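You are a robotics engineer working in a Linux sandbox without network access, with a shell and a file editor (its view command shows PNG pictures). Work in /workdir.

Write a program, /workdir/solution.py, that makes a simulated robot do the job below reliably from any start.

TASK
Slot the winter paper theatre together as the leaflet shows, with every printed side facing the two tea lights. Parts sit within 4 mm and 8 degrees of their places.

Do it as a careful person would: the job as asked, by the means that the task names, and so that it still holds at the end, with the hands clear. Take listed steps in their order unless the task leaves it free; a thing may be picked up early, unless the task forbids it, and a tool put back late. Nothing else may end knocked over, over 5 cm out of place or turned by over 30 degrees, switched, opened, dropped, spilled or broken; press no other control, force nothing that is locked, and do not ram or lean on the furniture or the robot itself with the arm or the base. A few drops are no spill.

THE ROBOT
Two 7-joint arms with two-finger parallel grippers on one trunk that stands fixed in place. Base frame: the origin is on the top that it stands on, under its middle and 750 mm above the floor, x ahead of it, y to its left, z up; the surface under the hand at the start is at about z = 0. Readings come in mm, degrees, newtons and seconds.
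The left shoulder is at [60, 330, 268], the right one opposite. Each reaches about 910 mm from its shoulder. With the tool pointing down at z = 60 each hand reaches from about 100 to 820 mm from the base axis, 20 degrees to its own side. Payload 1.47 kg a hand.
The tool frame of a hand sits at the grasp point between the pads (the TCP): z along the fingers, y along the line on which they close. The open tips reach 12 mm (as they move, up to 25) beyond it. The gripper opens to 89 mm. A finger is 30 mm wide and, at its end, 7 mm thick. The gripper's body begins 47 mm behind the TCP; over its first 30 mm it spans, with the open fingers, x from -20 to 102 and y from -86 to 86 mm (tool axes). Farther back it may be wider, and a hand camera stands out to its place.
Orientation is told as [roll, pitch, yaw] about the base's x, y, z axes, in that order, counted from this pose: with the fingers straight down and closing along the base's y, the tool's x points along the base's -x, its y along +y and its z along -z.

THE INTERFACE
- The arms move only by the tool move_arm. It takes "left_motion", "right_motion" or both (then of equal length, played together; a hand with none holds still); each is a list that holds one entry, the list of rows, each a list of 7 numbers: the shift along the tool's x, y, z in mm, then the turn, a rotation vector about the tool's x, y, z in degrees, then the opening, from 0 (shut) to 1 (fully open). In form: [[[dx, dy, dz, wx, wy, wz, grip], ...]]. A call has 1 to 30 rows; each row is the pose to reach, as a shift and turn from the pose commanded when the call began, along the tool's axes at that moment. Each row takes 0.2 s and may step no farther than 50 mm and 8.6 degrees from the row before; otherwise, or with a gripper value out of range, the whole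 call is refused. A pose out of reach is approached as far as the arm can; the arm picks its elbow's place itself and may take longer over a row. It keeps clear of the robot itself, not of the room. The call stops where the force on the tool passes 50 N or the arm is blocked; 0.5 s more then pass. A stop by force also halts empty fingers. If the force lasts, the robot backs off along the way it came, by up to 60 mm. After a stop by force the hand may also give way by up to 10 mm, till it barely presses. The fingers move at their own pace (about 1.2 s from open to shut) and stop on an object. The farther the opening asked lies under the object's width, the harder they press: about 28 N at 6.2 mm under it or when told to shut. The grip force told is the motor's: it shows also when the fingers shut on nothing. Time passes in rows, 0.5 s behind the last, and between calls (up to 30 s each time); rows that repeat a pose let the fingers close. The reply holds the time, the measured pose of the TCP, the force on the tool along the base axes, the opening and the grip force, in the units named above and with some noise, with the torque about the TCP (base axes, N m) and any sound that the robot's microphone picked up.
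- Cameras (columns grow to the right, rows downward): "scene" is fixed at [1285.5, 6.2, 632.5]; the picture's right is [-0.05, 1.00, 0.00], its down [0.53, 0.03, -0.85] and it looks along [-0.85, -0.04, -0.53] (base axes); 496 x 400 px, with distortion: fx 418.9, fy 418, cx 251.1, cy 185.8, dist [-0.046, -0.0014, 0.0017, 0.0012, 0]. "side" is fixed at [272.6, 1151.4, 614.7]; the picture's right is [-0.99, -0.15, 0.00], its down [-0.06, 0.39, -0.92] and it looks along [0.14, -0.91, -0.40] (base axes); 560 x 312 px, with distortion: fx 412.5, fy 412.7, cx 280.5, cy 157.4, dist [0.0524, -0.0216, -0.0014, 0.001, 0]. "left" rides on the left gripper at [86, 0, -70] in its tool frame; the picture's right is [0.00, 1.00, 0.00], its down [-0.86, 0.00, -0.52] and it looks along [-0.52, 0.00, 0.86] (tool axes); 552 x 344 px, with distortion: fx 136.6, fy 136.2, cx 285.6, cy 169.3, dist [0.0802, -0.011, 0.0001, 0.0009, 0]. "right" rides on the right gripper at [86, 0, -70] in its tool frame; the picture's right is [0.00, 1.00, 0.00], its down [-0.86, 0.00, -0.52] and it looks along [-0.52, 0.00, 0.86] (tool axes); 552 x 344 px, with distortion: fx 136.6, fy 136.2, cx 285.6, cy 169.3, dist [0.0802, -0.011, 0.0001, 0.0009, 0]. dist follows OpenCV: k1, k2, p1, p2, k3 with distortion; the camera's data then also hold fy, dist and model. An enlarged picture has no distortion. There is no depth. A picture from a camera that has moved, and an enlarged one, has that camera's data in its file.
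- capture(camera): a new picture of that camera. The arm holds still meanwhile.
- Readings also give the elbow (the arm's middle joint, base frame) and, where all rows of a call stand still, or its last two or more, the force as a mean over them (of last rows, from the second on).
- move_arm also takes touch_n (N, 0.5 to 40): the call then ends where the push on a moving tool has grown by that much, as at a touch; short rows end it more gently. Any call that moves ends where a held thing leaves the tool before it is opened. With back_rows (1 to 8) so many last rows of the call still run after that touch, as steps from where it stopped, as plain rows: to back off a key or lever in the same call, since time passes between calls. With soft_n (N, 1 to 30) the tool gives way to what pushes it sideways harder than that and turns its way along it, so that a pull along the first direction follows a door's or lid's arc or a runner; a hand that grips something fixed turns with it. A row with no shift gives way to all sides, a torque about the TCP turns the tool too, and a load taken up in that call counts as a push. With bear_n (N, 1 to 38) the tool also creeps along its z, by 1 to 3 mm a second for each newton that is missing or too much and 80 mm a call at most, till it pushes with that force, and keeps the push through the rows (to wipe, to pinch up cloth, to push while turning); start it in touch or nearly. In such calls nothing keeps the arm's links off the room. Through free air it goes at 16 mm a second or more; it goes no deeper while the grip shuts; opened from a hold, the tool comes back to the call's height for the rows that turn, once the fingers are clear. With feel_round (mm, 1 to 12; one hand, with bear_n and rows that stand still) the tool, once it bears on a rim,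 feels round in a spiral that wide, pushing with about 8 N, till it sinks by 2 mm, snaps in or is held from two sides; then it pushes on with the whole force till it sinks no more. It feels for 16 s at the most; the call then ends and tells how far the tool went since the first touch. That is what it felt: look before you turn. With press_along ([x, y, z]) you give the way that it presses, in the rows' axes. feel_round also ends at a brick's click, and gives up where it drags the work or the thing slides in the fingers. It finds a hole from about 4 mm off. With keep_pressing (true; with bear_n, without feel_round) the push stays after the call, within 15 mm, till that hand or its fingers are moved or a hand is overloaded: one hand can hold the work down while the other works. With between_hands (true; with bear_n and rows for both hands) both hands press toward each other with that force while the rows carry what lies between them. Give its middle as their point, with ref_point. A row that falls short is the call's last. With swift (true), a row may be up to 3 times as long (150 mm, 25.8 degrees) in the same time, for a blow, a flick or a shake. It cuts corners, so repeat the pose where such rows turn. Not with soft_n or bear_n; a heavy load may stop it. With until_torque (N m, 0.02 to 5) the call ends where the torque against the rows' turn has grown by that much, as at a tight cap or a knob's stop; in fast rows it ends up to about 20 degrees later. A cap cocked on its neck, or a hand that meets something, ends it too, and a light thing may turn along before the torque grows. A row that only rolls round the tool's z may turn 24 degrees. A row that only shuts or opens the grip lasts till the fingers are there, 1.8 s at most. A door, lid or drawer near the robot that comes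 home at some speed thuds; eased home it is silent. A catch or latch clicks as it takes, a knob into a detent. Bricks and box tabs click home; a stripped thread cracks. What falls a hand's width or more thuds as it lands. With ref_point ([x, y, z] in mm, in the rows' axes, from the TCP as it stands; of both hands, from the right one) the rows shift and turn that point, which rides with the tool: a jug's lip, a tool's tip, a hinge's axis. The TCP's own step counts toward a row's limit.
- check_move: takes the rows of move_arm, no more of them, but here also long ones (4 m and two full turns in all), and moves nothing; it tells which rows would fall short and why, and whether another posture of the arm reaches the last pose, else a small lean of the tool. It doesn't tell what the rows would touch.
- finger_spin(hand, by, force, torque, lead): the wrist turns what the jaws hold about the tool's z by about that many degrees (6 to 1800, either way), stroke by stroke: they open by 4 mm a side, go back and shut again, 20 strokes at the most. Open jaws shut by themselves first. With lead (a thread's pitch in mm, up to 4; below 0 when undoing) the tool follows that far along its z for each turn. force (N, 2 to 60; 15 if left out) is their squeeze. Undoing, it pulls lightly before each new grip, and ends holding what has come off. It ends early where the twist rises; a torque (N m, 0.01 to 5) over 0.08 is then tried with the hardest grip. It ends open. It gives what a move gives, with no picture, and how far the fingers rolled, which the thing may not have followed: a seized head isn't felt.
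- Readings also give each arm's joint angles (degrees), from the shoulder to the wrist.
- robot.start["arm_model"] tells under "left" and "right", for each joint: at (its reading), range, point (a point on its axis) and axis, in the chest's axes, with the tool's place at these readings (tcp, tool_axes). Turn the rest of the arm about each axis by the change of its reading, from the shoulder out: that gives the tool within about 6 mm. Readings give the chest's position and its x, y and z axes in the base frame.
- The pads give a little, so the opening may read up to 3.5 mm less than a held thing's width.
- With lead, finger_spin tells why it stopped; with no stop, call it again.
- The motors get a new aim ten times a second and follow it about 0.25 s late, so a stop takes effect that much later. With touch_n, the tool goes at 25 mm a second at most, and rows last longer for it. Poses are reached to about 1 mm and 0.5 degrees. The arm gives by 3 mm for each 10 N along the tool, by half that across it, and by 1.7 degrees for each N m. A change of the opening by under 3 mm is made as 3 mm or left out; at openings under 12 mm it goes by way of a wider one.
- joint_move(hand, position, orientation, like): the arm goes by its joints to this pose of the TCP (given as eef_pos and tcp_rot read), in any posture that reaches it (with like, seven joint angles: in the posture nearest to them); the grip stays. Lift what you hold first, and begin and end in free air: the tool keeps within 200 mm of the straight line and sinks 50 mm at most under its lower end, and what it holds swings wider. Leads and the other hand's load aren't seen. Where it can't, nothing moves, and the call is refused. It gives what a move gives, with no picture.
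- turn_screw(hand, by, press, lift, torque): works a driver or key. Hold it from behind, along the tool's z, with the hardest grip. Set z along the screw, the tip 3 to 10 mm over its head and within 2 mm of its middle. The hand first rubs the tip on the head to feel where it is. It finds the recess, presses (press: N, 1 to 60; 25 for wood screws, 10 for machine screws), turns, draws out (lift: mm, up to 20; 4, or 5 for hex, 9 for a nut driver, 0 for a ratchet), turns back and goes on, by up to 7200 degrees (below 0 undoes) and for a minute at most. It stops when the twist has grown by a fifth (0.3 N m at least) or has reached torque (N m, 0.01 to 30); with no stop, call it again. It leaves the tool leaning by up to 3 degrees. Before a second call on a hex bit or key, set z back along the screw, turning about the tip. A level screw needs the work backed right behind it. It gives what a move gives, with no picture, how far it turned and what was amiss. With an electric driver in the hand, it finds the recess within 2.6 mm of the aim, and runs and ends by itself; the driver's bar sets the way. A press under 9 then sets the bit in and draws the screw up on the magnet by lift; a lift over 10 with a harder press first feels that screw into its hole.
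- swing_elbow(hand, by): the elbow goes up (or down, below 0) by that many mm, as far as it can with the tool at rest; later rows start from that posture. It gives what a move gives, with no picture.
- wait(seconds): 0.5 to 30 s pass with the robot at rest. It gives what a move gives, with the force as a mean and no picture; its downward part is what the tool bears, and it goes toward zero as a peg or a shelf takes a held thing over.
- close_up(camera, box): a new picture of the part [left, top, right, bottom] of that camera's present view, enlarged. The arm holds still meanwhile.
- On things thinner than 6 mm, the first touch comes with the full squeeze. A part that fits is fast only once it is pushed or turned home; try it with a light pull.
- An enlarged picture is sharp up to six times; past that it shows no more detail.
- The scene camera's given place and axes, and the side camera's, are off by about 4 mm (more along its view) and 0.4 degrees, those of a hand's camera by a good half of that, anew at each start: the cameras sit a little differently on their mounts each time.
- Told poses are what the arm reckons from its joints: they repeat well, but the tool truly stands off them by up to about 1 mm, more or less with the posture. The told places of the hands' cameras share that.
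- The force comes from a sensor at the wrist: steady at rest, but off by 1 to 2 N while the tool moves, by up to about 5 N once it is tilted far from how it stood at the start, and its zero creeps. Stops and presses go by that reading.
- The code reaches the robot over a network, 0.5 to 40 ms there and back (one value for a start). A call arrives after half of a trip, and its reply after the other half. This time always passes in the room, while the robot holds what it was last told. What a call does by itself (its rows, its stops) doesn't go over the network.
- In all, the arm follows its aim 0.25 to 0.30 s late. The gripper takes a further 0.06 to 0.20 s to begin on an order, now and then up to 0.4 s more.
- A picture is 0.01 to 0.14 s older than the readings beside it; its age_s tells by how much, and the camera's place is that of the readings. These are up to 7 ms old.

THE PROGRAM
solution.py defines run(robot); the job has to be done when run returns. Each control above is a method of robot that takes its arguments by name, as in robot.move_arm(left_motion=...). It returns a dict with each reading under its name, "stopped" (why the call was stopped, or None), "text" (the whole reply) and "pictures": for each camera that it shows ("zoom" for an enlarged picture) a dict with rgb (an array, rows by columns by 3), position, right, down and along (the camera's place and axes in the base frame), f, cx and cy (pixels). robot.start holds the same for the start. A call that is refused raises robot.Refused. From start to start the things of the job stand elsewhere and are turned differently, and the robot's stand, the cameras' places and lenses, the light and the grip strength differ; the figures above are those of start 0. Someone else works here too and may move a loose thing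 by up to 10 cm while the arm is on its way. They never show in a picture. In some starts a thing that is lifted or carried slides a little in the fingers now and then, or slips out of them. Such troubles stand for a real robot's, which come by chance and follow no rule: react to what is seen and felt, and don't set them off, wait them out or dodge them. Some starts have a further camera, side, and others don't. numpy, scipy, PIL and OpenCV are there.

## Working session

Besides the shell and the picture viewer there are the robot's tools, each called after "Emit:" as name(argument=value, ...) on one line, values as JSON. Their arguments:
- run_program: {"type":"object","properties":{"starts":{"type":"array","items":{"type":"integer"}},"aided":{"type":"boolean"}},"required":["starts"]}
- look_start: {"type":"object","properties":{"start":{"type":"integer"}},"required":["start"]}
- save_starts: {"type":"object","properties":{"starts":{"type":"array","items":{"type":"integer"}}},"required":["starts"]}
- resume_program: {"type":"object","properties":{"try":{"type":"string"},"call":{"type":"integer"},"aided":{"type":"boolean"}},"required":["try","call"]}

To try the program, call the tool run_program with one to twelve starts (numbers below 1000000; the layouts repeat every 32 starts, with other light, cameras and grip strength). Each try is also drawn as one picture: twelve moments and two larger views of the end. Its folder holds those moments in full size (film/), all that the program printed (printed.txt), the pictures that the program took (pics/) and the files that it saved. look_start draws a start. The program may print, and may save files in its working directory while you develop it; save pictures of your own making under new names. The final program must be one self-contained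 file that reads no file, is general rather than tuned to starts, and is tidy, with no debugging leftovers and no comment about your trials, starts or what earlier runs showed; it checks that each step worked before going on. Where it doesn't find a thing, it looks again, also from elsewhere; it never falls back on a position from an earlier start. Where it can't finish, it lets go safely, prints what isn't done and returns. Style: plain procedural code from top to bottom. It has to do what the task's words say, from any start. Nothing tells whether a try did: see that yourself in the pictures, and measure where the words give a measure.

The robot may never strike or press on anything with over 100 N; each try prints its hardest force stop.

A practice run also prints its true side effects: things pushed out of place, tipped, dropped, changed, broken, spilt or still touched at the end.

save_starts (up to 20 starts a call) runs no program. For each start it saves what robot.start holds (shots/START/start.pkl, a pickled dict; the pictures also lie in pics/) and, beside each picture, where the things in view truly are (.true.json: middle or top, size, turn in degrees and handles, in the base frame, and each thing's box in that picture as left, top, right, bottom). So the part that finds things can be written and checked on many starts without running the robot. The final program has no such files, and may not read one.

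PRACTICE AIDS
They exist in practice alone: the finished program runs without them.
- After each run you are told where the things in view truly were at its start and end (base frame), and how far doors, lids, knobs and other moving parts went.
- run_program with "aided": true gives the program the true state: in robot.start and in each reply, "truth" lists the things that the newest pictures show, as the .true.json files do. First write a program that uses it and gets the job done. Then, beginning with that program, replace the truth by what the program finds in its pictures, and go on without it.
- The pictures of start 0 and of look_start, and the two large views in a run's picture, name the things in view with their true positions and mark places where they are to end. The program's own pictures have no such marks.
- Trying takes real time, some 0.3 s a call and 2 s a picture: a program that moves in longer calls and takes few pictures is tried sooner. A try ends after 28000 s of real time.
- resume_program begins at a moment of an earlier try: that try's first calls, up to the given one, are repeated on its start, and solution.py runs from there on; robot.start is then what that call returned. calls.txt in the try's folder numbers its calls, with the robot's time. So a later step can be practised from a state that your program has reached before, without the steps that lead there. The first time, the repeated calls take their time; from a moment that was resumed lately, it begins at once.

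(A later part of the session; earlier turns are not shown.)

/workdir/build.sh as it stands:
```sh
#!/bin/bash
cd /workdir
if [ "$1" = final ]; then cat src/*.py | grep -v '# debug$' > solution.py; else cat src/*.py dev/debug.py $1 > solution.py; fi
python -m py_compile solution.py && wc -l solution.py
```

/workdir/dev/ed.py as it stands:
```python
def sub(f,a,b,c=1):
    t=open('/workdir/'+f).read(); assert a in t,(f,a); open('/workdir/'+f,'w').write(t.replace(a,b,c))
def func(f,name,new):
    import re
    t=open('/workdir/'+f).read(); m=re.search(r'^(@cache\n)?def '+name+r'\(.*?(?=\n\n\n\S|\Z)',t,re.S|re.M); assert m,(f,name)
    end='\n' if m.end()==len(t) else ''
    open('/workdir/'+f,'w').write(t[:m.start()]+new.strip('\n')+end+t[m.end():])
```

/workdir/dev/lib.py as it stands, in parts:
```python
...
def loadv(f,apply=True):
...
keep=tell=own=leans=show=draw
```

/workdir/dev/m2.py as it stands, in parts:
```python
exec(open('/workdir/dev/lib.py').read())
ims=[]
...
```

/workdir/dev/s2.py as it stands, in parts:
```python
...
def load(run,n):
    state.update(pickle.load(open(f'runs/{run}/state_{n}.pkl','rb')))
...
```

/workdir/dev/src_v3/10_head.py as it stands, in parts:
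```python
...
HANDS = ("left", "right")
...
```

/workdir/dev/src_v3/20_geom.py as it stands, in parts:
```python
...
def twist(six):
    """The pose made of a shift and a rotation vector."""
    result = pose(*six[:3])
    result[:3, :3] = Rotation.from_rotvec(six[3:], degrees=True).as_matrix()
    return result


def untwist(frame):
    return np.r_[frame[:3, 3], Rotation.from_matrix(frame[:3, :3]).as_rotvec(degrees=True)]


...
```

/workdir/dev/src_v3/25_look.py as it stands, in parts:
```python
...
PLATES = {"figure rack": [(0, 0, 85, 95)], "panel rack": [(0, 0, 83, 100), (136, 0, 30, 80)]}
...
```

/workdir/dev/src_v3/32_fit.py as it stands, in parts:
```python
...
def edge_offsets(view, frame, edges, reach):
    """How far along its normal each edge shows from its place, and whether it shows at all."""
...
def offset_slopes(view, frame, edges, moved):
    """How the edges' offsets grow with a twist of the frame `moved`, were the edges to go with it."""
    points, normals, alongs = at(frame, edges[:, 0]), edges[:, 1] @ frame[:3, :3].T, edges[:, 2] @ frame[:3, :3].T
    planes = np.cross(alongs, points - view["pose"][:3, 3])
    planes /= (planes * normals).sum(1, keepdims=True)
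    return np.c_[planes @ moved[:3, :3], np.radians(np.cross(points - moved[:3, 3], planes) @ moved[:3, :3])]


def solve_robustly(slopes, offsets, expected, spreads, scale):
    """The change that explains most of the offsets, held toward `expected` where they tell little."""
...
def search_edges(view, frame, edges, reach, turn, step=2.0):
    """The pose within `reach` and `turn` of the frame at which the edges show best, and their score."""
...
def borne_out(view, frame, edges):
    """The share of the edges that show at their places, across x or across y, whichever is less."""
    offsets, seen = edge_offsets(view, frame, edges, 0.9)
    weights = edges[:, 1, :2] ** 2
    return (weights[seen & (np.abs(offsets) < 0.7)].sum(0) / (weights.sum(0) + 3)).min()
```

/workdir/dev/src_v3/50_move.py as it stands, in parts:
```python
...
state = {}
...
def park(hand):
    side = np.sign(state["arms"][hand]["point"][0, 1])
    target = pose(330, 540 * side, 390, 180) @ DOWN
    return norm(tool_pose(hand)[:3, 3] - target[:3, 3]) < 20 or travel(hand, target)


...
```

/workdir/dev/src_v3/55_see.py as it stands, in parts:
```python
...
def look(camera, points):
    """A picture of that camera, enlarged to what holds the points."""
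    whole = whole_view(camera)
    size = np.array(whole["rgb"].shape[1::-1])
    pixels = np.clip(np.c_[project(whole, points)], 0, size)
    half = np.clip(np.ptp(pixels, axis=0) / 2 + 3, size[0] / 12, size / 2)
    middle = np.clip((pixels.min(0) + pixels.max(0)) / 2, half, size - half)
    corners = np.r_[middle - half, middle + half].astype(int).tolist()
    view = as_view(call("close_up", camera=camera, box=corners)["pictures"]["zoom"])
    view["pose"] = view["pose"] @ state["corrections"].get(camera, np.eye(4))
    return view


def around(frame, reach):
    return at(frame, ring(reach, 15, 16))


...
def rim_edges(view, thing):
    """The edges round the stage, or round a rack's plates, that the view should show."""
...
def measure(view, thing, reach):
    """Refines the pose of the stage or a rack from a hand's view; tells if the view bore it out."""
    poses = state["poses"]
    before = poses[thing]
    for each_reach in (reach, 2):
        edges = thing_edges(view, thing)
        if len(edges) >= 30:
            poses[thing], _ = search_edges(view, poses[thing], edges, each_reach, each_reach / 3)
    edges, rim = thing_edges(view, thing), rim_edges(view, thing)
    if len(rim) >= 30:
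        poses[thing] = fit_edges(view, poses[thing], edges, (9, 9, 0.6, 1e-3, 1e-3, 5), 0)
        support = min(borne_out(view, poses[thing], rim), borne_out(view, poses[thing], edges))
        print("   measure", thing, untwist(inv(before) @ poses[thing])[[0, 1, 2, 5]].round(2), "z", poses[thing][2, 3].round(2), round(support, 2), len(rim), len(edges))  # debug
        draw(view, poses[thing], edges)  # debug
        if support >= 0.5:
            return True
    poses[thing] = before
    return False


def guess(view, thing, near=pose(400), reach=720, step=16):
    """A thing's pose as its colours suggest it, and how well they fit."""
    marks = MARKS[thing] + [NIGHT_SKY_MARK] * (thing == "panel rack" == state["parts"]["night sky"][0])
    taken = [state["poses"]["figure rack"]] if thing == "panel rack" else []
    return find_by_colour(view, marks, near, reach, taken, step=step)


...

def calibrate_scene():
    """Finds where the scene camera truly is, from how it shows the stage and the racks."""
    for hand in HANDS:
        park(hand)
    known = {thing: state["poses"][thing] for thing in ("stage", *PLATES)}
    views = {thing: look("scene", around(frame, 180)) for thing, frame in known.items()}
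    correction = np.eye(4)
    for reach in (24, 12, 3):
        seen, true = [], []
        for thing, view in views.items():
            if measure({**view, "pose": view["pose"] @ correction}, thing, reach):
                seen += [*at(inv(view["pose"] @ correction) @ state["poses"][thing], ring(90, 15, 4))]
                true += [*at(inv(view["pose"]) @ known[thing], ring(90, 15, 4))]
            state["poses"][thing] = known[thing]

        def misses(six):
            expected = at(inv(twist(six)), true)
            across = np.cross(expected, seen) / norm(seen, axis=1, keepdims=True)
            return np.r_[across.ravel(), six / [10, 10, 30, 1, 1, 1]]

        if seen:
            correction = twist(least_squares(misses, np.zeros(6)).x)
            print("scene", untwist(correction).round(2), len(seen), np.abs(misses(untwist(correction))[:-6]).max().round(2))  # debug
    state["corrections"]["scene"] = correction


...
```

View /workdir/v/a.png

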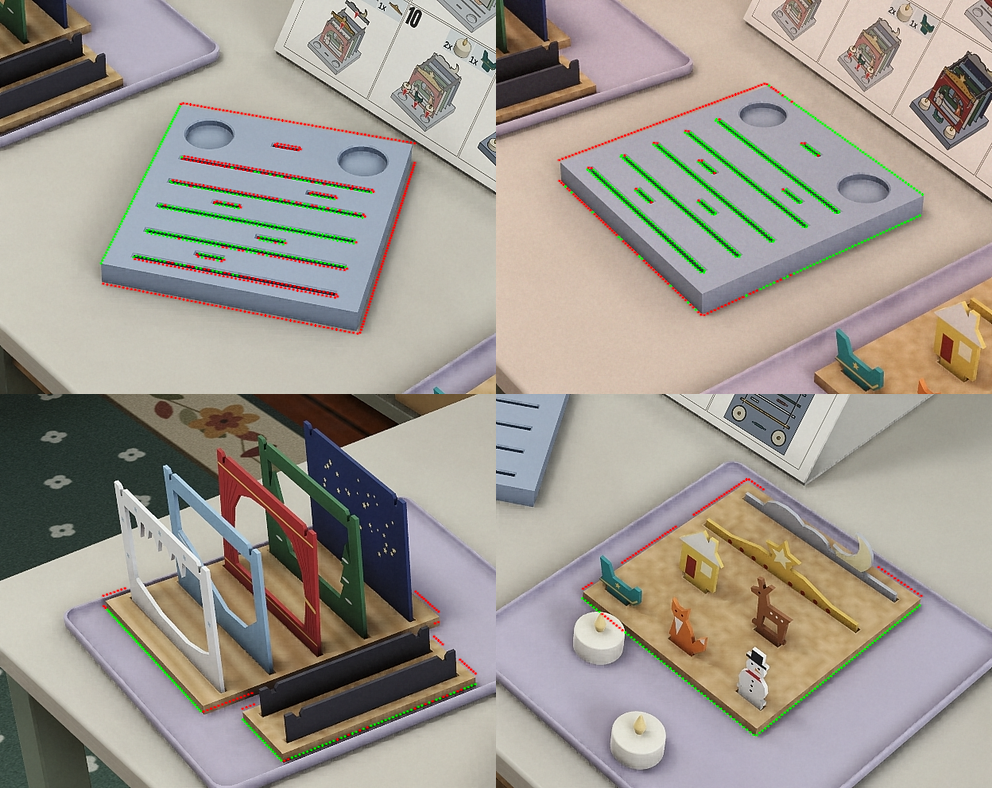

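```bash
cd /workdir && cat dev/ed.py && cat > /tmp/e.py <<'E'
exec(open('/workdir/dev/ed.py').read())
func('src/55_see.py','calibrate_scene','''def calibrate_scene():
    """Finds where the scene camera truly is, from how it shows the stage and the racks."""
    for hand in HANDS:
        park(hand)
    views = {thing: look("scene", around(state["poses"][thing], 180)) for thing in ("stage", *PLATES)}
    for thing, view in views.items(): keep("c_" + thing, view)  # debug
    correction = np.eye(4)
    for reach in (30, 10, 4, 0, 0):
        slopes, offsets = [np.zeros((0, 6))], [[]]
        for thing, view in views.items():
            view, known = {**view, "pose": view["pose"] @ correction}, state["poses"][thing]
            edges = rim_edges(view, thing)
            frame, score = search_edges(view, known, edges, reach, reach / 12) if len(edges) >= 30 else (known, 0)
            if score > 0.2:
                left_over, seen = edge_offsets(view, frame, edges, 3)
                offsets.append((left_over + offset_slopes(view, known, edges, known) @ untwist(inv(known) @ frame))[seen])
                slopes.append(-offset_slopes(view, known, edges, view["pose"])[seen])
            print("   scene", thing, untwist(inv(known) @ frame)[[0, 1, 5]].round(1), round(score, 2), len(edges))  # debug
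        correction = correction @ twist(solve_robustly(np.concatenate(slopes), np.concatenate(offsets), -untwist(correction),
                                                       [5, 5, 15, 0.5, 0.5, 0.5], 0.7 + reach / 3))
        print("scene", untwist(correction).round(2))  # debug
    state["corrections"]["scene"] = correction
''')
E
python /tmp/e.py; cat > dev/m3.py <<'E'
exec(open('/workdir/dev/lib.py').read())
rng=np.random.default_rng(0); ims=[]
_p=print
for run in sys.argv[1:]:
    st=pickle.load(open(f'runs/{run}/state_cottage.pkl','rb'))
    g=sorted(glob.glob(f'runs/{run}/v*_m_panel_rack.pkl')); 
    n=[f.split('/v')[1][:4] for f in g if len(glob.glob(f.split('_m_')[0]+'_m_*'))==3][0]
    V={}
    for t in ('figure rack','panel rack','stage'):
        d,v=loadv(f'runs/{run}/v{n}_m_{t.replace(" ","_")}.pkl'); V[t]=v
    base=st['corrections']['scene']
    for k in range(3):
        P=twist(rng.normal(size=6)*[4,4,10,.4,.4,.4]) if k else np.eye(4)
        it=iter([{**V[t],'pose':V[t]['pose']@inv(base)@P} for t in ('stage','figure rack','panel rack')])
        look=lambda *a: next(it); park=lambda h:0
        print=(lambda *a:0) if k or len(sys.argv)>3 else _p
        t0=time.time(); calibrate_scene(); C=P@state['corrections']['scene']
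        _p(run,untwist(C).round(2),'old',untwist(base).round(2),[round(borne_out({**v,'pose':v['pose']@inv(base)@C},state['poses'][t],rim_edges({**v,'pose':v['pose']@inv(base)@C},t)),2) for t,v in V.items()],round(time.time()-t0,1))
E
python dev/m3.py 028_start17 | sed 's/np.float64//g'; python dev/m3.py 028_start9 028_start10 028_start15 026_start0 026_start8| sed 's/np.float64//g'; cat /tmp/t7.txt | sed 's/np.float64//g'
```

```text
def sub(f,a,b,c=1):
    t=open('/workdir/'+f).read(); assert a in t,(f,a); open('/workdir/'+f,'w').write(t.replace(a,b,c))
def func(f,name,new):
    import re
    t=open('/workdir/'+f).read(); m=re.search(r'^(@cache\n)?def '+name+r'\(.*?(?=\n\n\n\S|\Z)',t,re.S|re.M); assert m,(f,name)
    end='\n' if m.end()==len(t) else ''
    open('/workdir/'+f,'w').write(t[:m.start()]+new.strip('\n')+end+t[m.end():])
   scene stage [-14.8  19.3  -0.4] 0.52 260
   scene figure rack [17.3 -9.3 -0.4] 0.6 187
   scene panel rack [30.8 -3.2  0. ] 0.51 180
scene [ 5.08 -9.13 -3.43  0.27 -0.55 -0.04]
   scene stage [0.5 1.3 0. ] 0.95 260
   scene figure rack [ 0.5 -0.   0.4] 0.9 187
   scene panel rack [2. 0. 0.] 0.71 179
scene [ 2.43 -1.08 -4.23  0.62 -0.45 -0.23]
   scene stage [-0.   0.5  0.4] 1.0 260
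   scene figure rack [ 0.  -0.   0.4] 0.91 187
   scene panel rack [0.5 0.  0.4] 0.72 179
scene [ 0.74 -1.43 -4.27  0.6  -0.39 -0.26]
   scene stage [0.7 0.8 0. ] 0.99 260
   scene figure rack [ 0. -0.  0.] 0.9 187
   scene panel rack [1.5 0.8 0. ] 0.7 180
scene [-3.29 -3.19 -4.93  0.53 -0.22 -0.32]
   scene stage [0.  0.8 0. ] 0.99 260
   scene figure rack [ 0. -0.  0.] 0.89 187
   scene panel rack [1.5 0.  0. ] 0.67 180
scene [-3.61 -3.74 -4.98  0.5  -0.21 -0.32]
028_start17 [-3.61 -3.74 -4.98  0.5  -0.21 -0.32] old [-0.46 -2.21 13.33  0.41 -0.17 -0.11] [(0.68), (0.48), (0.71)] 0.5
028_start17 [-3.09 -3.63 -4.89  0.51 -0.23 -0.31] old [-0.46 -2.21 13.33  0.41 -0.17 -0.11] [(0.68), (0.48), (0.71)] 0.5
028_start17 [ 2.82 -4.94 60.65 -0.43  0.   -0.75] old [-0.46 -2.21 13.33  0.41 -0.17 -0.11] [(0.31), (0.37), (0.0)] 0.5
028_start9 [ 1.45  0.29  3.61  0.3  -0.38 -0.03] old [ 3.67 -0.95  2.48  0.25 -0.51  0.01] [(0.47), (0.71), (0.79)] 0.5
028_start9 [ 1.64  0.31  3.57  0.31 -0.39 -0.02] old [ 3.67 -0.95  2.48  0.25 -0.51  0.01] [(0.49), (0.71), (0.78)] 0.5
028_start9 [ 2.08  0.41  3.46  0.31 -0.42 -0.01] old [ 3.67 -0.95  2.48  0.25 -0.51  0.01] [(0.46), (0.71), (0.75)] 0.5
028_start10 [-16.85 -17.19   8.14  -0.8    1.03  -0.53] old [ -6.86 -12.64  11.69  -0.56   0.49  -0.29] [(0.44), (0.51), (0.32)] 0.5
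028_start10 [-18.79 -18.84   7.31  -0.89   1.13  -0.53] old [ -6.86 -12.64  11.69  -0.56   0.49  -0.29] [(0.42), (0.52), (0.35)] 0.5
028_start10 [-14.67 -13.56   9.43  -0.61   0.92  -0.57] old [ -6.86 -12.64  11.69  -0.56   0.49  -0.29] [(0.43), (0.48), (0.21)] 0.5
028_start15 [12.13 -2.13 -1.48 -0.39 -0.68  0.01] old [10.31 -1.2  -0.13 -0.35 -0.6  -0.03] [(0.46), (0.62), (0.63)] 0.6
028_start15 [12.64 -1.97 -1.57 -0.38 -0.7   0.03] old [10.31 -1.2  -0.13 -0.35 -0.6  -0.03] [(0.46), (0.63), (0.62)] 0.5
028_start15 [11.7  -2.38 -1.48 -0.4  -0.66  0.  ] old [10.31 -1.2  -0.13 -0.35 -0.6  -0.03] [(0.47), (0.62), (0.6)] 0.6
026_start0 [-7.67  3.2   2.67  0.35  0.25  0.19] old [-9.19  0.7   2.91  0.21  0.34  0.05] [(0.66), (0.59), (0.64)] 0.5
026_start0 [-7.59  3.31  2.67  0.36  0.25  0.2 ] old [-9.19  0.7   2.91  0.21  0.34  0.05] [(0.65), (0.59), (0.65)] 0.5
026_start0 [-7.54  3.31  2.66  0.36  0.24  0.2 ] old [-9.19  0.7   2.91  0.21  0.34  0.05] [(0.66), (0.59), (0.65)] 0.5
026_start8 [-14.12   1.65   6.72  -0.05   0.89   0.2 ] old [-1.58  3.69  9.29  0.06  0.41  0.58] [(0.45), (0.16), (0.6)] 0.5
026_start8 [-10.83   2.25   7.66  -0.03   0.76   0.27] old [-1.58  3.69  9.29  0.06  0.41  0.58] [(0.84), (0.16), (0.5)] 0.5
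026_start8 [-15.42   2.12   6.42  -0.03   0.94   0.16] old [-1.58  3.69  9.29  0.06  0.41  0.58] [(0.41), (0.16), (0.66)] 0.5
3 [495.   4.] -96
   ease [29. 29. 29. 29. 29. 29. 29. 29. 29. 29. 29. 29. 29. 14. 18.  9.]
   places [(18, (25.0), (25.0), (-0.0)), (18, (0.0), (36.0), (-0.0)), (18, (-25.0), (25.0), (-0.0)), (17, (25.0), (25.0), (11.0))] 38
   shift stage right [-62. -88.  38.   0.   0. 180.] 48.0 [25. 25.  0.  0.  0. -0.]
   t 53
7 [518. -61.] -107
   ease [29. 29. 29. 29. 29. 29. 29. 29. 29. 29. 29. 29. 29. 27. 28. 12.]
   t 4
```

```bash
cd /workdir && python - <<'E'
exec(open('/workdir/dev/ed.py').read())
sub('src/55_see.py','[5, 5, 15, 0.5, 0.5, 0.5], 0.7 + reach / 3','[1, 1, 2.5, 0.1, 0.1, 0.1], 1 + reach / 3')
sub('src/55_see.py','for reach in (30, 10, 4, 0, 0):','for reach in (40, 16, 6, 0):')
E
python dev/m3.py 028_start17 028_start9 028_start10 028_start15 026_start0 026_start8| sed 's/np.float64//g'; cat /tmp/t7.txt | sed 's/np.float64//g'
```

```text
028_start17 [-1.23 -2.5  -4.14  0.55 -0.31 -0.29] old [-0.46 -2.21 13.33  0.41 -0.17 -0.11] [(0.7), (0.43), (0.71)] 0.7
028_start17 [ 0.07 -2.67 -3.63  0.54 -0.36 -0.26] old [-0.46 -2.21 13.33  0.41 -0.17 -0.11] [(0.82), (0.43), (0.67)] 0.7
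028_start17 [ 3.32 -0.87 -3.32  0.62 -0.49 -0.23] old [-0.46 -2.21 13.33  0.41 -0.17 -0.11] [(0.85), (0.34), (0.74)] 0.7
028_start9 [-0.19 -0.26  3.87  0.27 -0.3  -0.1 ] old [ 3.67 -0.95  2.48  0.25 -0.51  0.01] [(0.31), (0.71), (0.75)] 0.7
028_start9 [-4.33 -1.69  4.33  0.19 -0.08 -0.29] old [ 3.67 -0.95  2.48  0.25 -0.51  0.01] [(0.51), (0.71), (0.51)] 0.7
028_start9 [ 1.71  1.94  4.18  0.39 -0.4   0.01] old [ 3.67 -0.95  2.48  0.25 -0.51  0.01] [(0.5), (0.67), (0.9)] 0.7
028_start10 [-0.11 -1.15 13.69  0.04  0.16 -0.46] old [ -6.86 -12.64  11.69  -0.56   0.49  -0.29] [(0.19), (0.22), (0.18)] 0.7
028_start10 [ 2.87 -2.01 13.39 -0.01  0.01 -0.38] old [ -6.86 -12.64  11.69  -0.56   0.49  -0.29] [(0.13), (0.18), (0.22)] 0.7
028_start10 [-2.96 -1.76 13.2   0.02  0.31 -0.5 ] old [ -6.86 -12.64  11.69  -0.56   0.49  -0.29] [(0.27), (0.2), (0.15)] 0.7
028_start15 [ 3.13 -1.    0.92 -0.36 -0.25 -0.2 ] old [10.31 -1.2  -0.13 -0.35 -0.6  -0.03] [(0.53), (0.57), (0.31)] 0.8
028_start15 [ 4.22  1.15  1.57 -0.26 -0.3  -0.12] old [10.31 -1.2  -0.13 -0.35 -0.6  -0.03] [(0.63), (0.43), (0.29)] 0.8
028_start15 [ 6.46  1.35  1.08 -0.25 -0.41 -0.07] old [10.31 -1.2  -0.13 -0.35 -0.6  -0.03] [(0.56), (0.48), (0.4)] 0.8
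026_start0 [-4.35  1.16  1.59  0.26  0.08  0.22] old [-9.19  0.7   2.91  0.21  0.34  0.05] [(0.6), (0.62), (0.45)] 0.7
026_start0 [-0.28  2.16  1.39  0.32 -0.13  0.35] old [-9.19  0.7   2.91  0.21  0.34  0.05] [(0.25), (0.65), (0.49)] 0.7
026_start0 [-5.81  2.04  2.13  0.3   0.15  0.19] old [-9.19  0.7   2.91  0.21  0.34  0.05] [(0.62), (0.6), (0.52)] 0.7
026_start8 [-1.01  0.32  8.62 -0.11  0.36  0.37] old [-1.58  3.69  9.29  0.06  0.41  0.58] [(0.37), (0.1), (0.49)] 0.8
026_start8 [-2.04 -3.24  8.65 -0.26  0.41  0.4 ] old [-1.58  3.69  9.29  0.06  0.41  0.58] [(0.4), (0.19), (0.49)] 0.8
026_start8 [ 4.53  1.11 10.39 -0.09  0.14  0.42] old [-1.58  3.69  9.29  0.06  0.41  0.58] [(0.42), (0.1), (0.49)] 0.8
3 [495.   4.] -96
   ease [29. 29. 29. 29. 29. 29. 29. 29. 29. 29. 29. 29. 29. 14. 18.  9.]
   places [(18, (25.0), (25.0), (-0.0)), (18, (0.0), (36.0), (-0.0)), (18, (-25.0), (25.0), (-0.0)), (17, (25.0), (25.0), (11.0))] 38
   shift stage right [-62. -88.  38.   0.   0. 180.] 48.0 [25. 25.  0.  0.  0. -0.]
   t 53
7 [518. -61.] -107
   ease [29. 29. 29. 29. 29. 29. 29. 29. 29. 29. 29. 29. 29. 27. 28. 12.]
   t 4
9 [ 581. -207.] 69
   ease [29. 29. 29. 29. 29. 29. 29. 29. 29. 29. 29. 29. 29. 25. 28. 11.]
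   places [(18, (0.0), (36.0), (0.0)), (18, (-25.0), (25.0), (0.0)), (18, (-36.0), (0.0), (0.0)), (18, (0.0), (0.0), (-22.0))] 39
   shift stage right [-81. -70.  38.   0.   0.  90.] 55.0 [ 0. 36.  0.  0.  0.  0.]
   t 17
```

```bash
cd /workdir && python - <<'E'
exec(open('/workdir/dev/ed.py').read())
sub('src/55_see.py','if support >= 0.5:','if support >= 0.35:')
E
./build.sh; sleep 240; cat /tmp/t7.txt | sed 's/np.float64//g' | tail -n +13
```

```text
2037 solution.py
   t 17
10 [490. 167.] -93
   ease [29. 29. 29. 29. 29. 29. 29. 29. 29. 29. 29. 29. 29.  0.  2.  6.]
   places [(18, (25.0), (25.0), (-0.0)), (17, (-0.0), (36.0), (-0.0)), (13, (-0.0), (36.0), (22.0)), (11, (-25.0), (25.0), (-0.0))] 34
   shift stage right [ 81. -70.  38.  -0.  -0. -90.] 62.0 [25. 25.  0.  0.  0. -0.]
   t 45
15 [420. -61.] -40
   ease [29. 29. 29. 29. 29. 29. 29. 29. 29. 29. 29. 29. 29. 20. 18. 28.]
   t 4
16 [ 528. -208.] 91
   ease [29. 28. 29. 28. 29. 28. 28. 28. 28. 28. 29. 29. 28. 20. 24. 20.]
   t 3
17 [ 511. -236.] -56
   ease [29. 29. 29. 29. 29. 29. 29. 29. 29. 29. 29. 29. 29. -1. -6. 28.]
   places [(11, (36.0), (0.0), (22.0)), (9, (25.0), (25.0), (22.0)), (9, (0.0), (36.0), (0.0)), (6, (25.0), (25.0), (-11.0))] 24
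   shift stage right [ 81. -70.  38.   0.   0.  90.] 46.0 [36.  0.  0.  0.  0. 22.]
   t 17
0 [468. -37.] 24
   ease [29. 29. 29. 29. 29. 29. 29. 29. 29. 29. 29. 29. 29. 27. 28. 28.]
   t 4
1 [575. -13.] -14
   ease [29. 29. 29. 29. 29. 29. 29. 29. 29. 29. 28. 29. 29. 27. 28. 28.]
   t 3
2 [413. -89.] -144
   ease [29. 29. 29. 29. 29. 29. 29. 29. 29. 29. 29. 29. 29. 27. 28. 28.]
   t 4
```

Emit:
run_program(starts=[9,1,2,4,5,6], aided=true)

```text
start 9: the program ran to its end; ended at 1158 s after 650 calls; force stops 0; side effects: none; picture: runs/030_start9/film.png
truly, at the start (base frame, mm): theatre stage middle [581.0, -207.0, 9.0], turned 69.0 degrees; curtain panel middle [569.0, -560.0, 61.0], turned 93.0 degrees; icicle panel middle [652.0, -556.0, 61.0], turned 93.0 degrees; forest panel middle [532.0, -563.0, 61.0], turned 93.0 degrees; hill panel middle [612.0, -558.0, 61.0], turned 93.0 degrees; night sky panel middle [492.0, -565.0, 61.0], turned 93.0 degrees; card cottage middle [514.0, 50.0, 37.0], turned 90.0 degrees; card deer middle [514.0, 118.0, 34.0], turned 90.0 degrees; card fox middle [569.0, 88.0, 29.0], turned 90.0 degrees; card snowman middle [569.0, 150.0, 34.0], turned 90.0 degrees; card sleigh middle [569.0, 21.0, 23.0], turned 90.0 degrees; notched comb middle [565.0, -444.0, 20.0], turned -177.0 degrees; battery tea light middle [339.0, 67.0, 18.0], turned 128.0 degrees; notched comb middle [563.0, -407.0, 20.0], turned -177.0 degrees; battery tea light middle [657.0, 209.0, 23.0], turned -45.0 degrees; star crest middle [459.0, 85.0, 28.0], turned 90.0 degrees
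truly, at the end (base frame, mm): theatre stage middle [543.0, -190.0, 9.0], turned 69.0 degrees; curtain panel middle [576.0, -203.0, 62.0], turned 69.0 degrees; icicle panel middle [548.0, -192.0, 62.0], turned 69.0 degrees; forest panel middle [520.0, -181.0, 62.0], turned 69.0 degrees; hill panel middle [492.0, -170.0, 62.0], turned 69.0 degrees; night sky panel middle [464.0, -159.0, 62.0], turned 69.0 degrees; card cottage middle [486.0, -144.0, 38.0], turned 69.0 degrees; card deer middle [499.0, -192.0, 35.0], turned 68.0 degrees; card fox middle [544.0, -159.0, 30.0], turned 69.0 degrees; card snowman middle [547.0, -235.0, 35.0], turned 69.0 degrees; card sleigh middle [609.0, -215.0, 24.0], turned 69.0 degrees; notched comb middle [543.0, -121.0, 117.0], turned 159.0 degrees; battery tea light middle [630.0, -158.0, 30.0], turned 56.0 degrees; notched comb middle [496.0, -241.0, 117.0], turned 159.0 degrees; battery tea light middle [586.0, -274.0, 30.0], turned 23.0 degrees; star crest middle [575.0, -203.0, 143.0], turned 69.0 degrees
Slipped out of the fingers: the hill.
UNFINISHED the way to the first tea light is not clear
The theatre is put together.
FINALE t 1158.2 calls 649 seen 14 worst 1.0 odd {} ['the way to the first tea light is not clear']

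start 1: the program ran to its end; ended at 2021 s after 1063 calls; force stops 0; side effects: none; picture: runs/030_start1/film.png
truly, at the start (base frame, mm): theatre stage middle [575.0, -13.0, 9.0], turned -14.0 degrees; curtain panel middle [561.0, -358.0, 61.0], turned 89.0 degrees; icicle panel middle [643.0, -358.0, 61.0], turned 89.0 degrees; forest panel middle [523.0, -357.0, 61.0], turned 89.0 degrees; hill panel middle [603.0, -358.0, 61.0], turned 89.0 degrees; night sky panel middle [483.0, -357.0, 61.0], turned 89.0 degrees; card cottage middle [505.0, 238.0, 37.0], turned 92.0 degrees; card deer middle [503.0, 306.0, 34.0], turned 92.0 degrees; card fox middle [559.0, 278.0, 29.0], turned 92.0 degrees; card snowman middle [557.0, 340.0, 34.0], turned 92.0 degrees; card sleigh middle [561.0, 211.0, 23.0], turned 92.0 degrees; notched comb middle [564.0, -241.0, 20.0], turned 179.0 degrees; battery tea light middle [467.0, 402.0, 23.0], turned 65.0 degrees; notched comb middle [565.0, -204.0, 20.0], turned 179.0 degrees; battery tea light middle [650.0, 282.0, 23.0], turned 46.0 degrees; star crest middle [449.0, 271.0, 28.0], turned 92.0 degrees
truly, at the end (base frame, mm): theatre stage middle [576.0, -10.0, 9.0], turned -15.0 degrees; curtain panel middle [567.0, -44.0, 62.0], turned -15.0 degrees; icicle panel middle [575.0, -15.0, 62.0], turned -15.0 degrees; forest panel middle [582.0, 14.0, 62.0], turned 165.0 degrees; hill panel middle [590.0, 43.0, 62.0], turned -15.0 degrees; night sky panel middle [598.0, 72.0, 62.0], turned -15.0 degrees; card cottage middle [615.0, 52.0, 38.0], turned -15.0 degrees; card deer middle [569.0, 33.0, 35.0], turned -15.0 degrees; card fox middle [607.0, -8.0, 30.0], turned -15.0 degrees; card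 snowman middle [533.0, -20.0, 35.0], turned -15.0 degrees; card sleigh middle [559.0, -78.0, 24.0], turned -15.0 degrees; notched comb middle [481.0, -252.0, 12.0], turned -179.0 degrees; battery tea light middle [499.0, -62.0, 30.0], turned -28.0 degrees; notched comb middle [520.0, 31.0, 117.0], turned -105.0 degrees; battery tea light middle [618.0, -93.0, 30.0], turned -68.0 degrees; star crest middle [567.0, -44.0, 142.0], turned -15.0 degrees
Slipped out of the fingers: the forest.
Slipped out of the fingers: the second comb.
UNFINISHED the second comb lies where no hand can take it
The theatre is put together.
FINALE t 2020.5 calls 1061 seen 14 worst 1.2 odd {'forest': ([-0.3, -0.3, 0.0], 0, -180.0)} ['the second comb lies where no hand can take it']

start 2: the program ran to its end; ended at 798 s after 516 calls; force stops 0; side effects: none; picture: runs/030_start2/film.png
truly, at the start (base frame, mm): theatre stage middle [413.0, -89.0, 9.0], turned -144.0 degrees; curtain panel middle [704.0, -257.0, 61.0], turned 138.0 degrees; icicle panel middle [759.0, -196.0, 61.0], turned 138.0 degrees; forest panel middle [678.0, -285.0, 61.0], turned 138.0 degrees; hill panel middle [732.0, -226.0, 61.0], turned 138.0 degrees; night sky panel middle [651.0, -314.0, 61.0], turned 138.0 degrees; card cottage middle [251.0, 101.0, 37.0], turned 128.0 degrees; card deer middle [209.0, 154.0, 34.0], turned 128.0 degrees; card fox middle [270.0, 165.0, 29.0], turned 128.0 degrees; card snowman middle [232.0, 214.0, 34.0], turned 128.0 degrees; card sleigh middle [312.0, 113.0, 23.0], turned 128.0 degrees; notched comb middle [619.0, -176.0, 20.0], turned -132.0 degrees; battery tea light middle [198.0, 271.0, 23.0], turned 62.0 degrees; notched comb middle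 [592.0, -151.0, 20.0], turned -132.0 degrees; battery tea light middle [302.0, 280.0, 23.0], turned -10.0 degrees; star crest middle [186.0, 94.0, 28.0], turned 128.0 degrees
truly, at the end (base frame, mm): theatre stage middle [409.0, -95.0, 9.0], turned -145.0 degrees; curtain panel middle [389.0, -66.0, 62.0], turned -145.0 degrees; icicle panel middle [406.0, -91.0, 62.0], turned -145.0 degrees; forest panel middle [424.0, -115.0, 62.0], turned -145.0 degrees; hill panel middle [441.0, -140.0, 62.0], turned -145.0 degrees; night sky panel middle [458.0, -165.0, 62.0], turned -145.0 degrees; card cottage middle [432.0, -165.0, 38.0], turned -145.0 degrees; card deer middle [447.0, -117.0, 35.0], turned -145.0 degrees; card fox middle [391.0, -120.0, 30.0], turned -145.0 degrees; card snowman middle [430.0, -55.0, 35.0], turned -145.0 degrees; card sleigh middle [368.0, -38.0, 24.0], turned -145.0 degrees; notched comb middle [371.0, -152.0, 117.0], turned -55.0 degrees; battery tea light middle [420.0, -2.0, 30.0], turned 176.0 degrees; notched comb middle [476.0, -79.0, 117.0], turned 125.0 degrees; battery tea light middle [319.0, -73.0, 30.0], turned 164.0 degrees; star crest middle [389.0, -67.0, 143.0], turned -145.0 degrees
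The theatre is put together.
FINALE t 798.5 calls 516 seen 15 worst 1.1 odd {} []

start 4: the program ran to its end; ended at 1065 s after 611 calls; force stops 0; side effects: none; picture: runs/030_start4/film.png
truly, at the start (base frame, mm): theatre stage middle [565.0, -185.0, 9.0], turned -180.0 degrees; curtain panel middle [539.0, -541.0, 61.0], turned 95.0 degrees; icicle panel middle [621.0, -534.0, 61.0], turned 95.0 degrees; forest panel middle [502.0, -544.0, 61.0], turned 95.0 degrees; hill panel middle [581.0, -537.0, 61.0], turned 95.0 degrees; night sky panel middle [462.0, -548.0, 61.0], turned 95.0 degrees; card cottage middle [489.0, 57.0, 37.0], turned 90.0 degrees; card deer middle [490.0, 125.0, 34.0], turned 90.0 degrees; card fox middle [545.0, 95.0, 29.0], turned 90.0 degrees; card snowman middle [545.0, 157.0, 34.0], turned 90.0 degrees; card sleigh middle [544.0, 28.0, 23.0], turned 90.0 degrees; notched comb middle [531.0, -424.0, 20.0], turned -175.0 degrees; battery tea light middle [495.0, 207.0, 23.0], turned 136.0 degrees; notched comb middle [528.0, -387.0, 20.0], turned -175.0 degrees; battery tea light middle [587.0, 180.0, 23.0], turned 82.0 degrees; star crest middle [435.0, 93.0, 28.0], turned 90.0 degrees
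truly, at the end (base frame, mm): theatre stage middle [560.0, -197.0, 9.0], turned -179.0 degrees; curtain panel middle [560.0, -162.0, 62.0], turned -179.0 degrees; icicle panel middle [560.0, -192.0, 62.0], turned -179.0 degrees; forest panel middle [560.0, -222.0, 62.0], turned -179.0 degrees; hill panel middle [561.0, -252.0, 62.0], turned -179.0 degrees; night sky panel middle [561.0, -282.0, 62.0], turned -179.0 degrees; card cottage middle [539.0, -267.0, 38.0], turned -179.0 degrees; card deer middle [579.0, -236.0, 35.0], turned -179.0 degrees; card fox middle [531.0, -207.0, 30.0], turned -179.0 degrees; card snowman middle [600.0, -176.0, 35.0], turned -179.0 degrees; card sleigh middle [558.0, -127.0, 24.0], turned -179.0 degrees; notched comb middle [497.0, -223.0, 117.0], turned -89.0 degrees; battery tea light middle [621.0, -126.0, 30.0], turned -43.0 degrees; notched comb middle [624.0, -221.0, 117.0], turned 91.0 degrees; battery tea light middle [497.0, -127.0, 30.0], turned -61.0 degrees; star crest middle [560.0, -162.0, 143.0], turned -179.0 degrees
The theatre is put together.
FINALE t 1064.5 calls 611 seen 15 worst 1.1 odd {} []

start 5: the program ran to its end; ended at 1138 s after 639 calls; force stops 0; side effects: none; picture: runs/030_start5/film.png
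truly, at the start (base frame, mm): theatre stage middle [549.0, -230.0, 9.0], turned -131.0 degrees; curtain panel middle [563.0, -561.0, 61.0], turned 90.0 degrees; icicle panel middle [645.0, -561.0, 61.0], turned 90.0 degrees; forest panel middle [525.0, -560.0, 61.0], turned 90.0 degrees; hill panel middle [605.0, -561.0, 61.0], turned 90.0 degrees; night sky panel middle [485.0, -560.0, 61.0], turned 90.0 degrees; card cottage middle [514.0, 50.0, 37.0], turned 90.0 degrees; card deer middle [514.0, 118.0, 34.0], turned 90.0 degrees; card fox middle [569.0, 88.0, 29.0], turned 90.0 degrees; card snowman middle [569.0, 150.0, 34.0], turned 90.0 degrees; card sleigh middle [569.0, 21.0, 23.0], turned 90.0 degrees; notched comb middle [566.0, -444.0, 20.0], turned 180.0 degrees; battery tea light middle [523.0, 208.0, 23.0], turned 89.0 degrees; notched comb middle [566.0, -407.0, 20.0], turned 180.0 degrees; battery tea light middle [354.0, 70.0, 18.0], turned 11.0 degrees; star crest middle [459.0, 85.0, 28.0], turned 90.0 degrees
truly, at the end (base frame, mm): theatre stage middle [557.0, -236.0, 9.0], turned -131.0 degrees; curtain panel middle [531.0, -213.0, 62.0], turned -131.0 degrees; icicle panel middle [554.0, -233.0, 62.0], turned -131.0 degrees; forest panel middle [576.0, -252.0, 62.0], turned -131.0 degrees; hill panel middle [598.0, -272.0, 62.0], turned -131.0 degrees; night sky panel middle [621.0, -292.0, 62.0], turned -131.0 degrees; card cottage middle [595.0, -299.0, 38.0], turned -132.0 degrees; card deer middle [599.0, -249.0, 35.0], turned -131.0 degrees; card fox middle [545.0, -265.0, 30.0], turned -132.0 degrees; card snowman middle [569.0, -193.0, 35.0], turned -132.0 degrees; card sleigh middle [504.0, -190.0, 24.0], turned -131.0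 degrees; notched comb middle [534.0, -300.0, 117.0], turned 139.0 degrees; battery tea light middle [464.0, -236.0, 30.0], turned -63.0 degrees; notched comb middle [619.0, -205.0, 117.0], turned 139.0 degrees; battery tea light middle [545.0, -143.0, 30.0], turned 121.0 degrees; star crest middle [531.0, -213.0, 143.0], turned -132.0 degrees
Slipped out of the fingers: the star crest.
Slipped out of the fingers: the star crest.
The theatre is put together.
FINALE t 1138.0 calls 637 seen 15 worst 1.6 odd {} []

start 6: the program ran to its end; ended at 1171 s after 649 calls; force stops 0; side effects: none; picture: runs/030_start6/film.png
truly, at the start (base frame, mm): theatre stage middle [571.0, -129.0, 9.0], turned -74.0 degrees; curtain panel middle [564.0, -475.0, 61.0], turned 98.0 degrees; icicle panel middle [646.0, -464.0, 61.0], turned 98.0 degrees; forest panel middle [527.0, -480.0, 61.0], turned 98.0 degrees; hill panel middle [606.0, -470.0, 61.0], turned 98.0 degrees; night sky panel middle [487.0, -485.0, 61.0], turned 98.0 degrees; card cottage middle [514.0, 150.0, 37.0], turned 90.0 degrees; card deer middle [514.0, 218.0, 34.0], turned 90.0 degrees; card fox middle [569.0, 188.0, 29.0], turned 90.0 degrees; card snowman middle [569.0, 250.0, 34.0], turned 90.0 degrees; card sleigh middle [569.0, 121.0, 23.0], turned 90.0 degrees; notched comb middle [551.0, -359.0, 20.0], turned -172.0 degrees; battery tea light middle [462.0, 307.0, 23.0], turned -7.0 degrees; notched comb middle [546.0, -322.0, 20.0], turned -172.0 degrees; battery tea light middle [643.0, 170.0, 23.0], turned 116.0 degrees; star crest middle [459.0, 185.0, 28.0], turned 90.0 degrees
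truly, at the end (base frame, mm): theatre stage middle [573.0, -131.0, 9.0], turned -74.0 degrees; curtain panel middle [540.0, -141.0, 62.0], turned -74.0 degrees; icicle panel middle [568.0, -132.0, 62.0], turned -74.0 degrees; forest panel middle [597.0, -124.0, 62.0], turned -74.0 degrees; hill panel middle [626.0, -115.0, 62.0], turned -74.0 degrees; night sky panel middle [655.0, -107.0, 62.0], turned -74.0 degrees; card cottage middle [646.0, -132.0, 38.0], turned -73.0 degrees; card deer middle [607.0, -102.0, 35.0], turned -74.0 degrees; card fox middle [591.0, -156.0, 30.0], turned -74.0 degrees; card snowman middle [543.0, -98.0, 35.0], turned -74.0 degrees; card sleigh middle [506.0, -151.0, 24.0], turned -74.0 degrees; notched comb middle [615.0, -185.0, 117.0], turned -164.0 degrees; battery tea light middle [489.0, -91.0, 30.0], turned -162.0 degrees; notched comb middle [579.0, -62.0, 117.0], turned -164.0 degrees; battery tea light middle [523.0, -210.0, 30.0], turned 42.0 degrees; star crest middle [540.0, -140.0, 143.0], turned -74.0 degrees
Slipped out of the fingers: the star crest.
The theatre is put together.
FINALE t 1171.2 calls 648 seen 15 worst 1.4 odd {} []
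```

```bash
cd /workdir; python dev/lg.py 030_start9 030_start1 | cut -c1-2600
```

```text
##### 030_start9
158 == fox | fox right merit 28 | deliver right stage [26 10] [[29]] | [near [0.3 -0.8 -5.3] yaw 0 tilt 1 ] | sw 5.1 | sw 5.0 | low 5.0 | stuck | 193 held [-0.2 0 -3.9 0 1 0 ] [0.6 0.23] | deliver right stage [26 10] [[28]] | [near [0.5 -0.3 -1.2] yaw 0 tilt 0 ] | low 1.0
259 == hill | hill right merit 28 | 271 Slipped out of the fingers: the hill. | 284 found hill [611 -559 8 3 4 93] 0.47 4 | 284 pick up hill right 28 of 80 [0 0 122 180 0 0] 3 16 | close [0.2 -0.5 -0.1 -0.2 -0.2 0.3] 0.49 | shut 3.1 | 304 held [3.2 0 -1.2 0 -0.9 0 ] [0.86 0.66] | deliver right stage [0 55] [[28]] | [near [-0.7 -0.7 -1.5] yaw 0 tilt 1 ] | low 1.5
321 == forest | forest right merit 29 | deliver right stage [0 25] [[29]] | [near [-0.4 -0.9 -14.5] yaw 0 tilt 1 ] | sw 14.9 | sw 14.5 | low 14.5 | stuck | 354 held [-0.3 0 -13 0 0 0 ] [0.93 0.77] | deliver right stage [0 25] [[29]] | [near [-0.2 -1.1 -1.5] yaw 0 tilt 0 ] | low 1.7
371 == icicles | icicles right merit 28 | deliver right stage [0 -5] [[29]] | [near [0.4 -0.7 -2.5] yaw 0 tilt 0 ] | sw 14.7 | sw 2.5 | low 2.5
424 == first comb | first comb right merit 29 | deliver right stage [-64 25] [[29]] | [near [-1.3 0.7 -0.3] yaw 0 tilt 0 ] | sw 8.2 | sw 7.7 | sw 8.3 | sw 7.6 | sw 8.1 | sw 8.1 | sw 8.1 | sw 7.7 | sw 8.1 | sw 7.7 | low 7.9 | stuck | 465 held [0.2 0 -2.8 0 -0.8 0 ] [0.77 0.78] | deliver right stage [-64 25] [[28]] | [near [-0.8 0.4 -1.1] yaw 0 tilt 1 ] | low 1.5
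585 == first tea light | first tea light right merit 14 | deliver right stage [-62 -70] [[19]] | [near [0 0 -0.2] yaw -5 tilt 0 ] | sw -0.1 | low -0.1 | 613 NOT IN PLACE first tea light | light first tea light [586 -275 3] 0.67 | first tea light right merit 28 | UNFINISHED the way to the first tea light is not clear
##### 030_start1
230 == forest | forest right merit 29 | 241 Slipped out of the fingers: the forest. | 255 found forest [522 -356 5 -3 4 -90] 0.31 4 | forest right merit 29 | deliver right stage [0 25] [[29]] | [near [-1.2 0.3 -0.2] yaw -180 tilt 0 ] | low 0.6
331 == first comb | first comb right merit 29 | deliver right stage [-64 25] [[29]] | [near [-0.2 -0.2 0.7] yaw 0 tilt 0 ] | sw 6.5 | sw 5.1 | sw 3.1 | low 3.2 | stuck | 368 held [-1.5 0 -2.3 0 -1.6 0 ] [0.77 0.77] | deliver right stage [-64 25] [[28]] | [near [-1 0.2 0.5] yaw 0 tilt 1 ] | sw 5.1 | sw 2.6 | low 1.2
389 == second comb | second comb right merit 29 | 400 Slipped out of the fingers: the second comb. | 417 found second comb [564 -246 19 -1 -148 101] 0.79 4 | 417 drag second comb [-92 25 0] 8.0 right 0 -8.0 | 417 drag second comb [-70 0 0] 8.0 right 18 71.0 | 443 found second comb [554 -243 18 -1 -145 107] 0.78 4 | 443 drag second comb [-70 0 0] 8.0 right 18 74.0 | 467 found second comb [543 -240 17 0 144 -108] 0.73 4 | 467 drag second comb [-50 0 0] 9.0 right 16 80.0 | 492 found second comb [536 -247 18 0 -150 99] 0.64 4 | 492 drag second comb [-68 18 0] 9.0 right 0 -8.0 | 492 drag second comb [-50 0 0] 9.0 right 18 79.0 | 517 found second comb [527 -244 18 0 149 -100] 0.7 4 | 517 drag second comb [-48 13 0] 10.0 right 0 -7.0 | 517 drag second comb [-50 0 0] 10.0 right 18 81.0 | 542 found second comb [519 -242 18 0 147 -102] 0.72 4 | 542 drag second comb [-35 0 0] 10.0 right 18 83.0 | 568 found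 second comb [514 -241 17 0 146 -104] 0.71 4 | 568 drag second comb [-34 9 0] 10.0 right 4 7.0 | 594 found second comb [503 -240 17 0 145 -106] 0.71 4 | 594 pick up second comb right 18 of 10 [60 -23 15 0 127 127] 30 40 | close [0.3 -0.3 -0.1 -0.4 -0.2 0 ] 0.72 | 623 found second comb [502 -243 18 0 150 -99] 0.57 4 | 623 drag second comb [-19 5 0] 11.0 left 1 5.0 | 653 found second comb [496 -239 18 0 146 -102] 0.72 4 | 653 drag second comb [-20 0 0] 11.0 right 10 85.0 | 679 found second comb [495 -243 17 0 150 -99] 0.56 4 | 679 drag second comb [-19 5 0] 11.0 left 20 4.0 | 709 found second comb [488 -239 18 0 147 -101] 0.69 4 | 709 drag second comb [-20 0 0] 10.0 right 10 83.0 | 735 found second comb [487 -242 17 0 150 -99] 0.55 4 | 735 drag second comb [-19 5 0] 10.0 right 16 83.0 | 761 found second comb [487 -242 17 0 150 -99] 0.54 4 | 761 drag second comb [-19 5 0] 10.0 right 16 83.0 | 787 found second comb [486 -241 17 0 149 -99] 0.55 4 | 787 drag second comb [-19 5 0] 10.0 right 16 83.0 | 813 found second comb [484 -241 17 0 149 -99] 0.54 4 | 813 drag second comb [-19 5 0] 10.0 right 16 82.0 | 839 found second comb [484 -240 17 -1 149 -100] 0.56 4 | 839 drag second comb [-19 5 0] 10.0 right 16 82.0 | 865 found second comb [483 -240 18 -1 149 -99] 0.55 4 | 865 drag second comb [-17 10 0] 9.0 right 4 3.0 | 891 found second comb [480 -238 18 0 148 -100] 0.65 4 | UNFINISHED the second comb lies where no hand can take it
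972 == first tea light | first tea light left merit 28 | deliver left stage [-62 -70] [[22]] | [near [0.3 1.1 -0.9] yaw -35 tilt 0 ] | sw 2.6 | low 2.6
1000 == second tea light | second tea light left merit 14 | deliver left figure rack [-35 -23.5] [[11]] | [near [-0.3 0.3 -0.2] yaw -153 tilt 0 ] | low 0.0 | second tea light right merit 28 | deliver right stage [62 -70] [[22]] | [near [-0.5 0.1 1.4] yaw -53 tilt 0 ] | low -0.8 | The theatre is put together.
```

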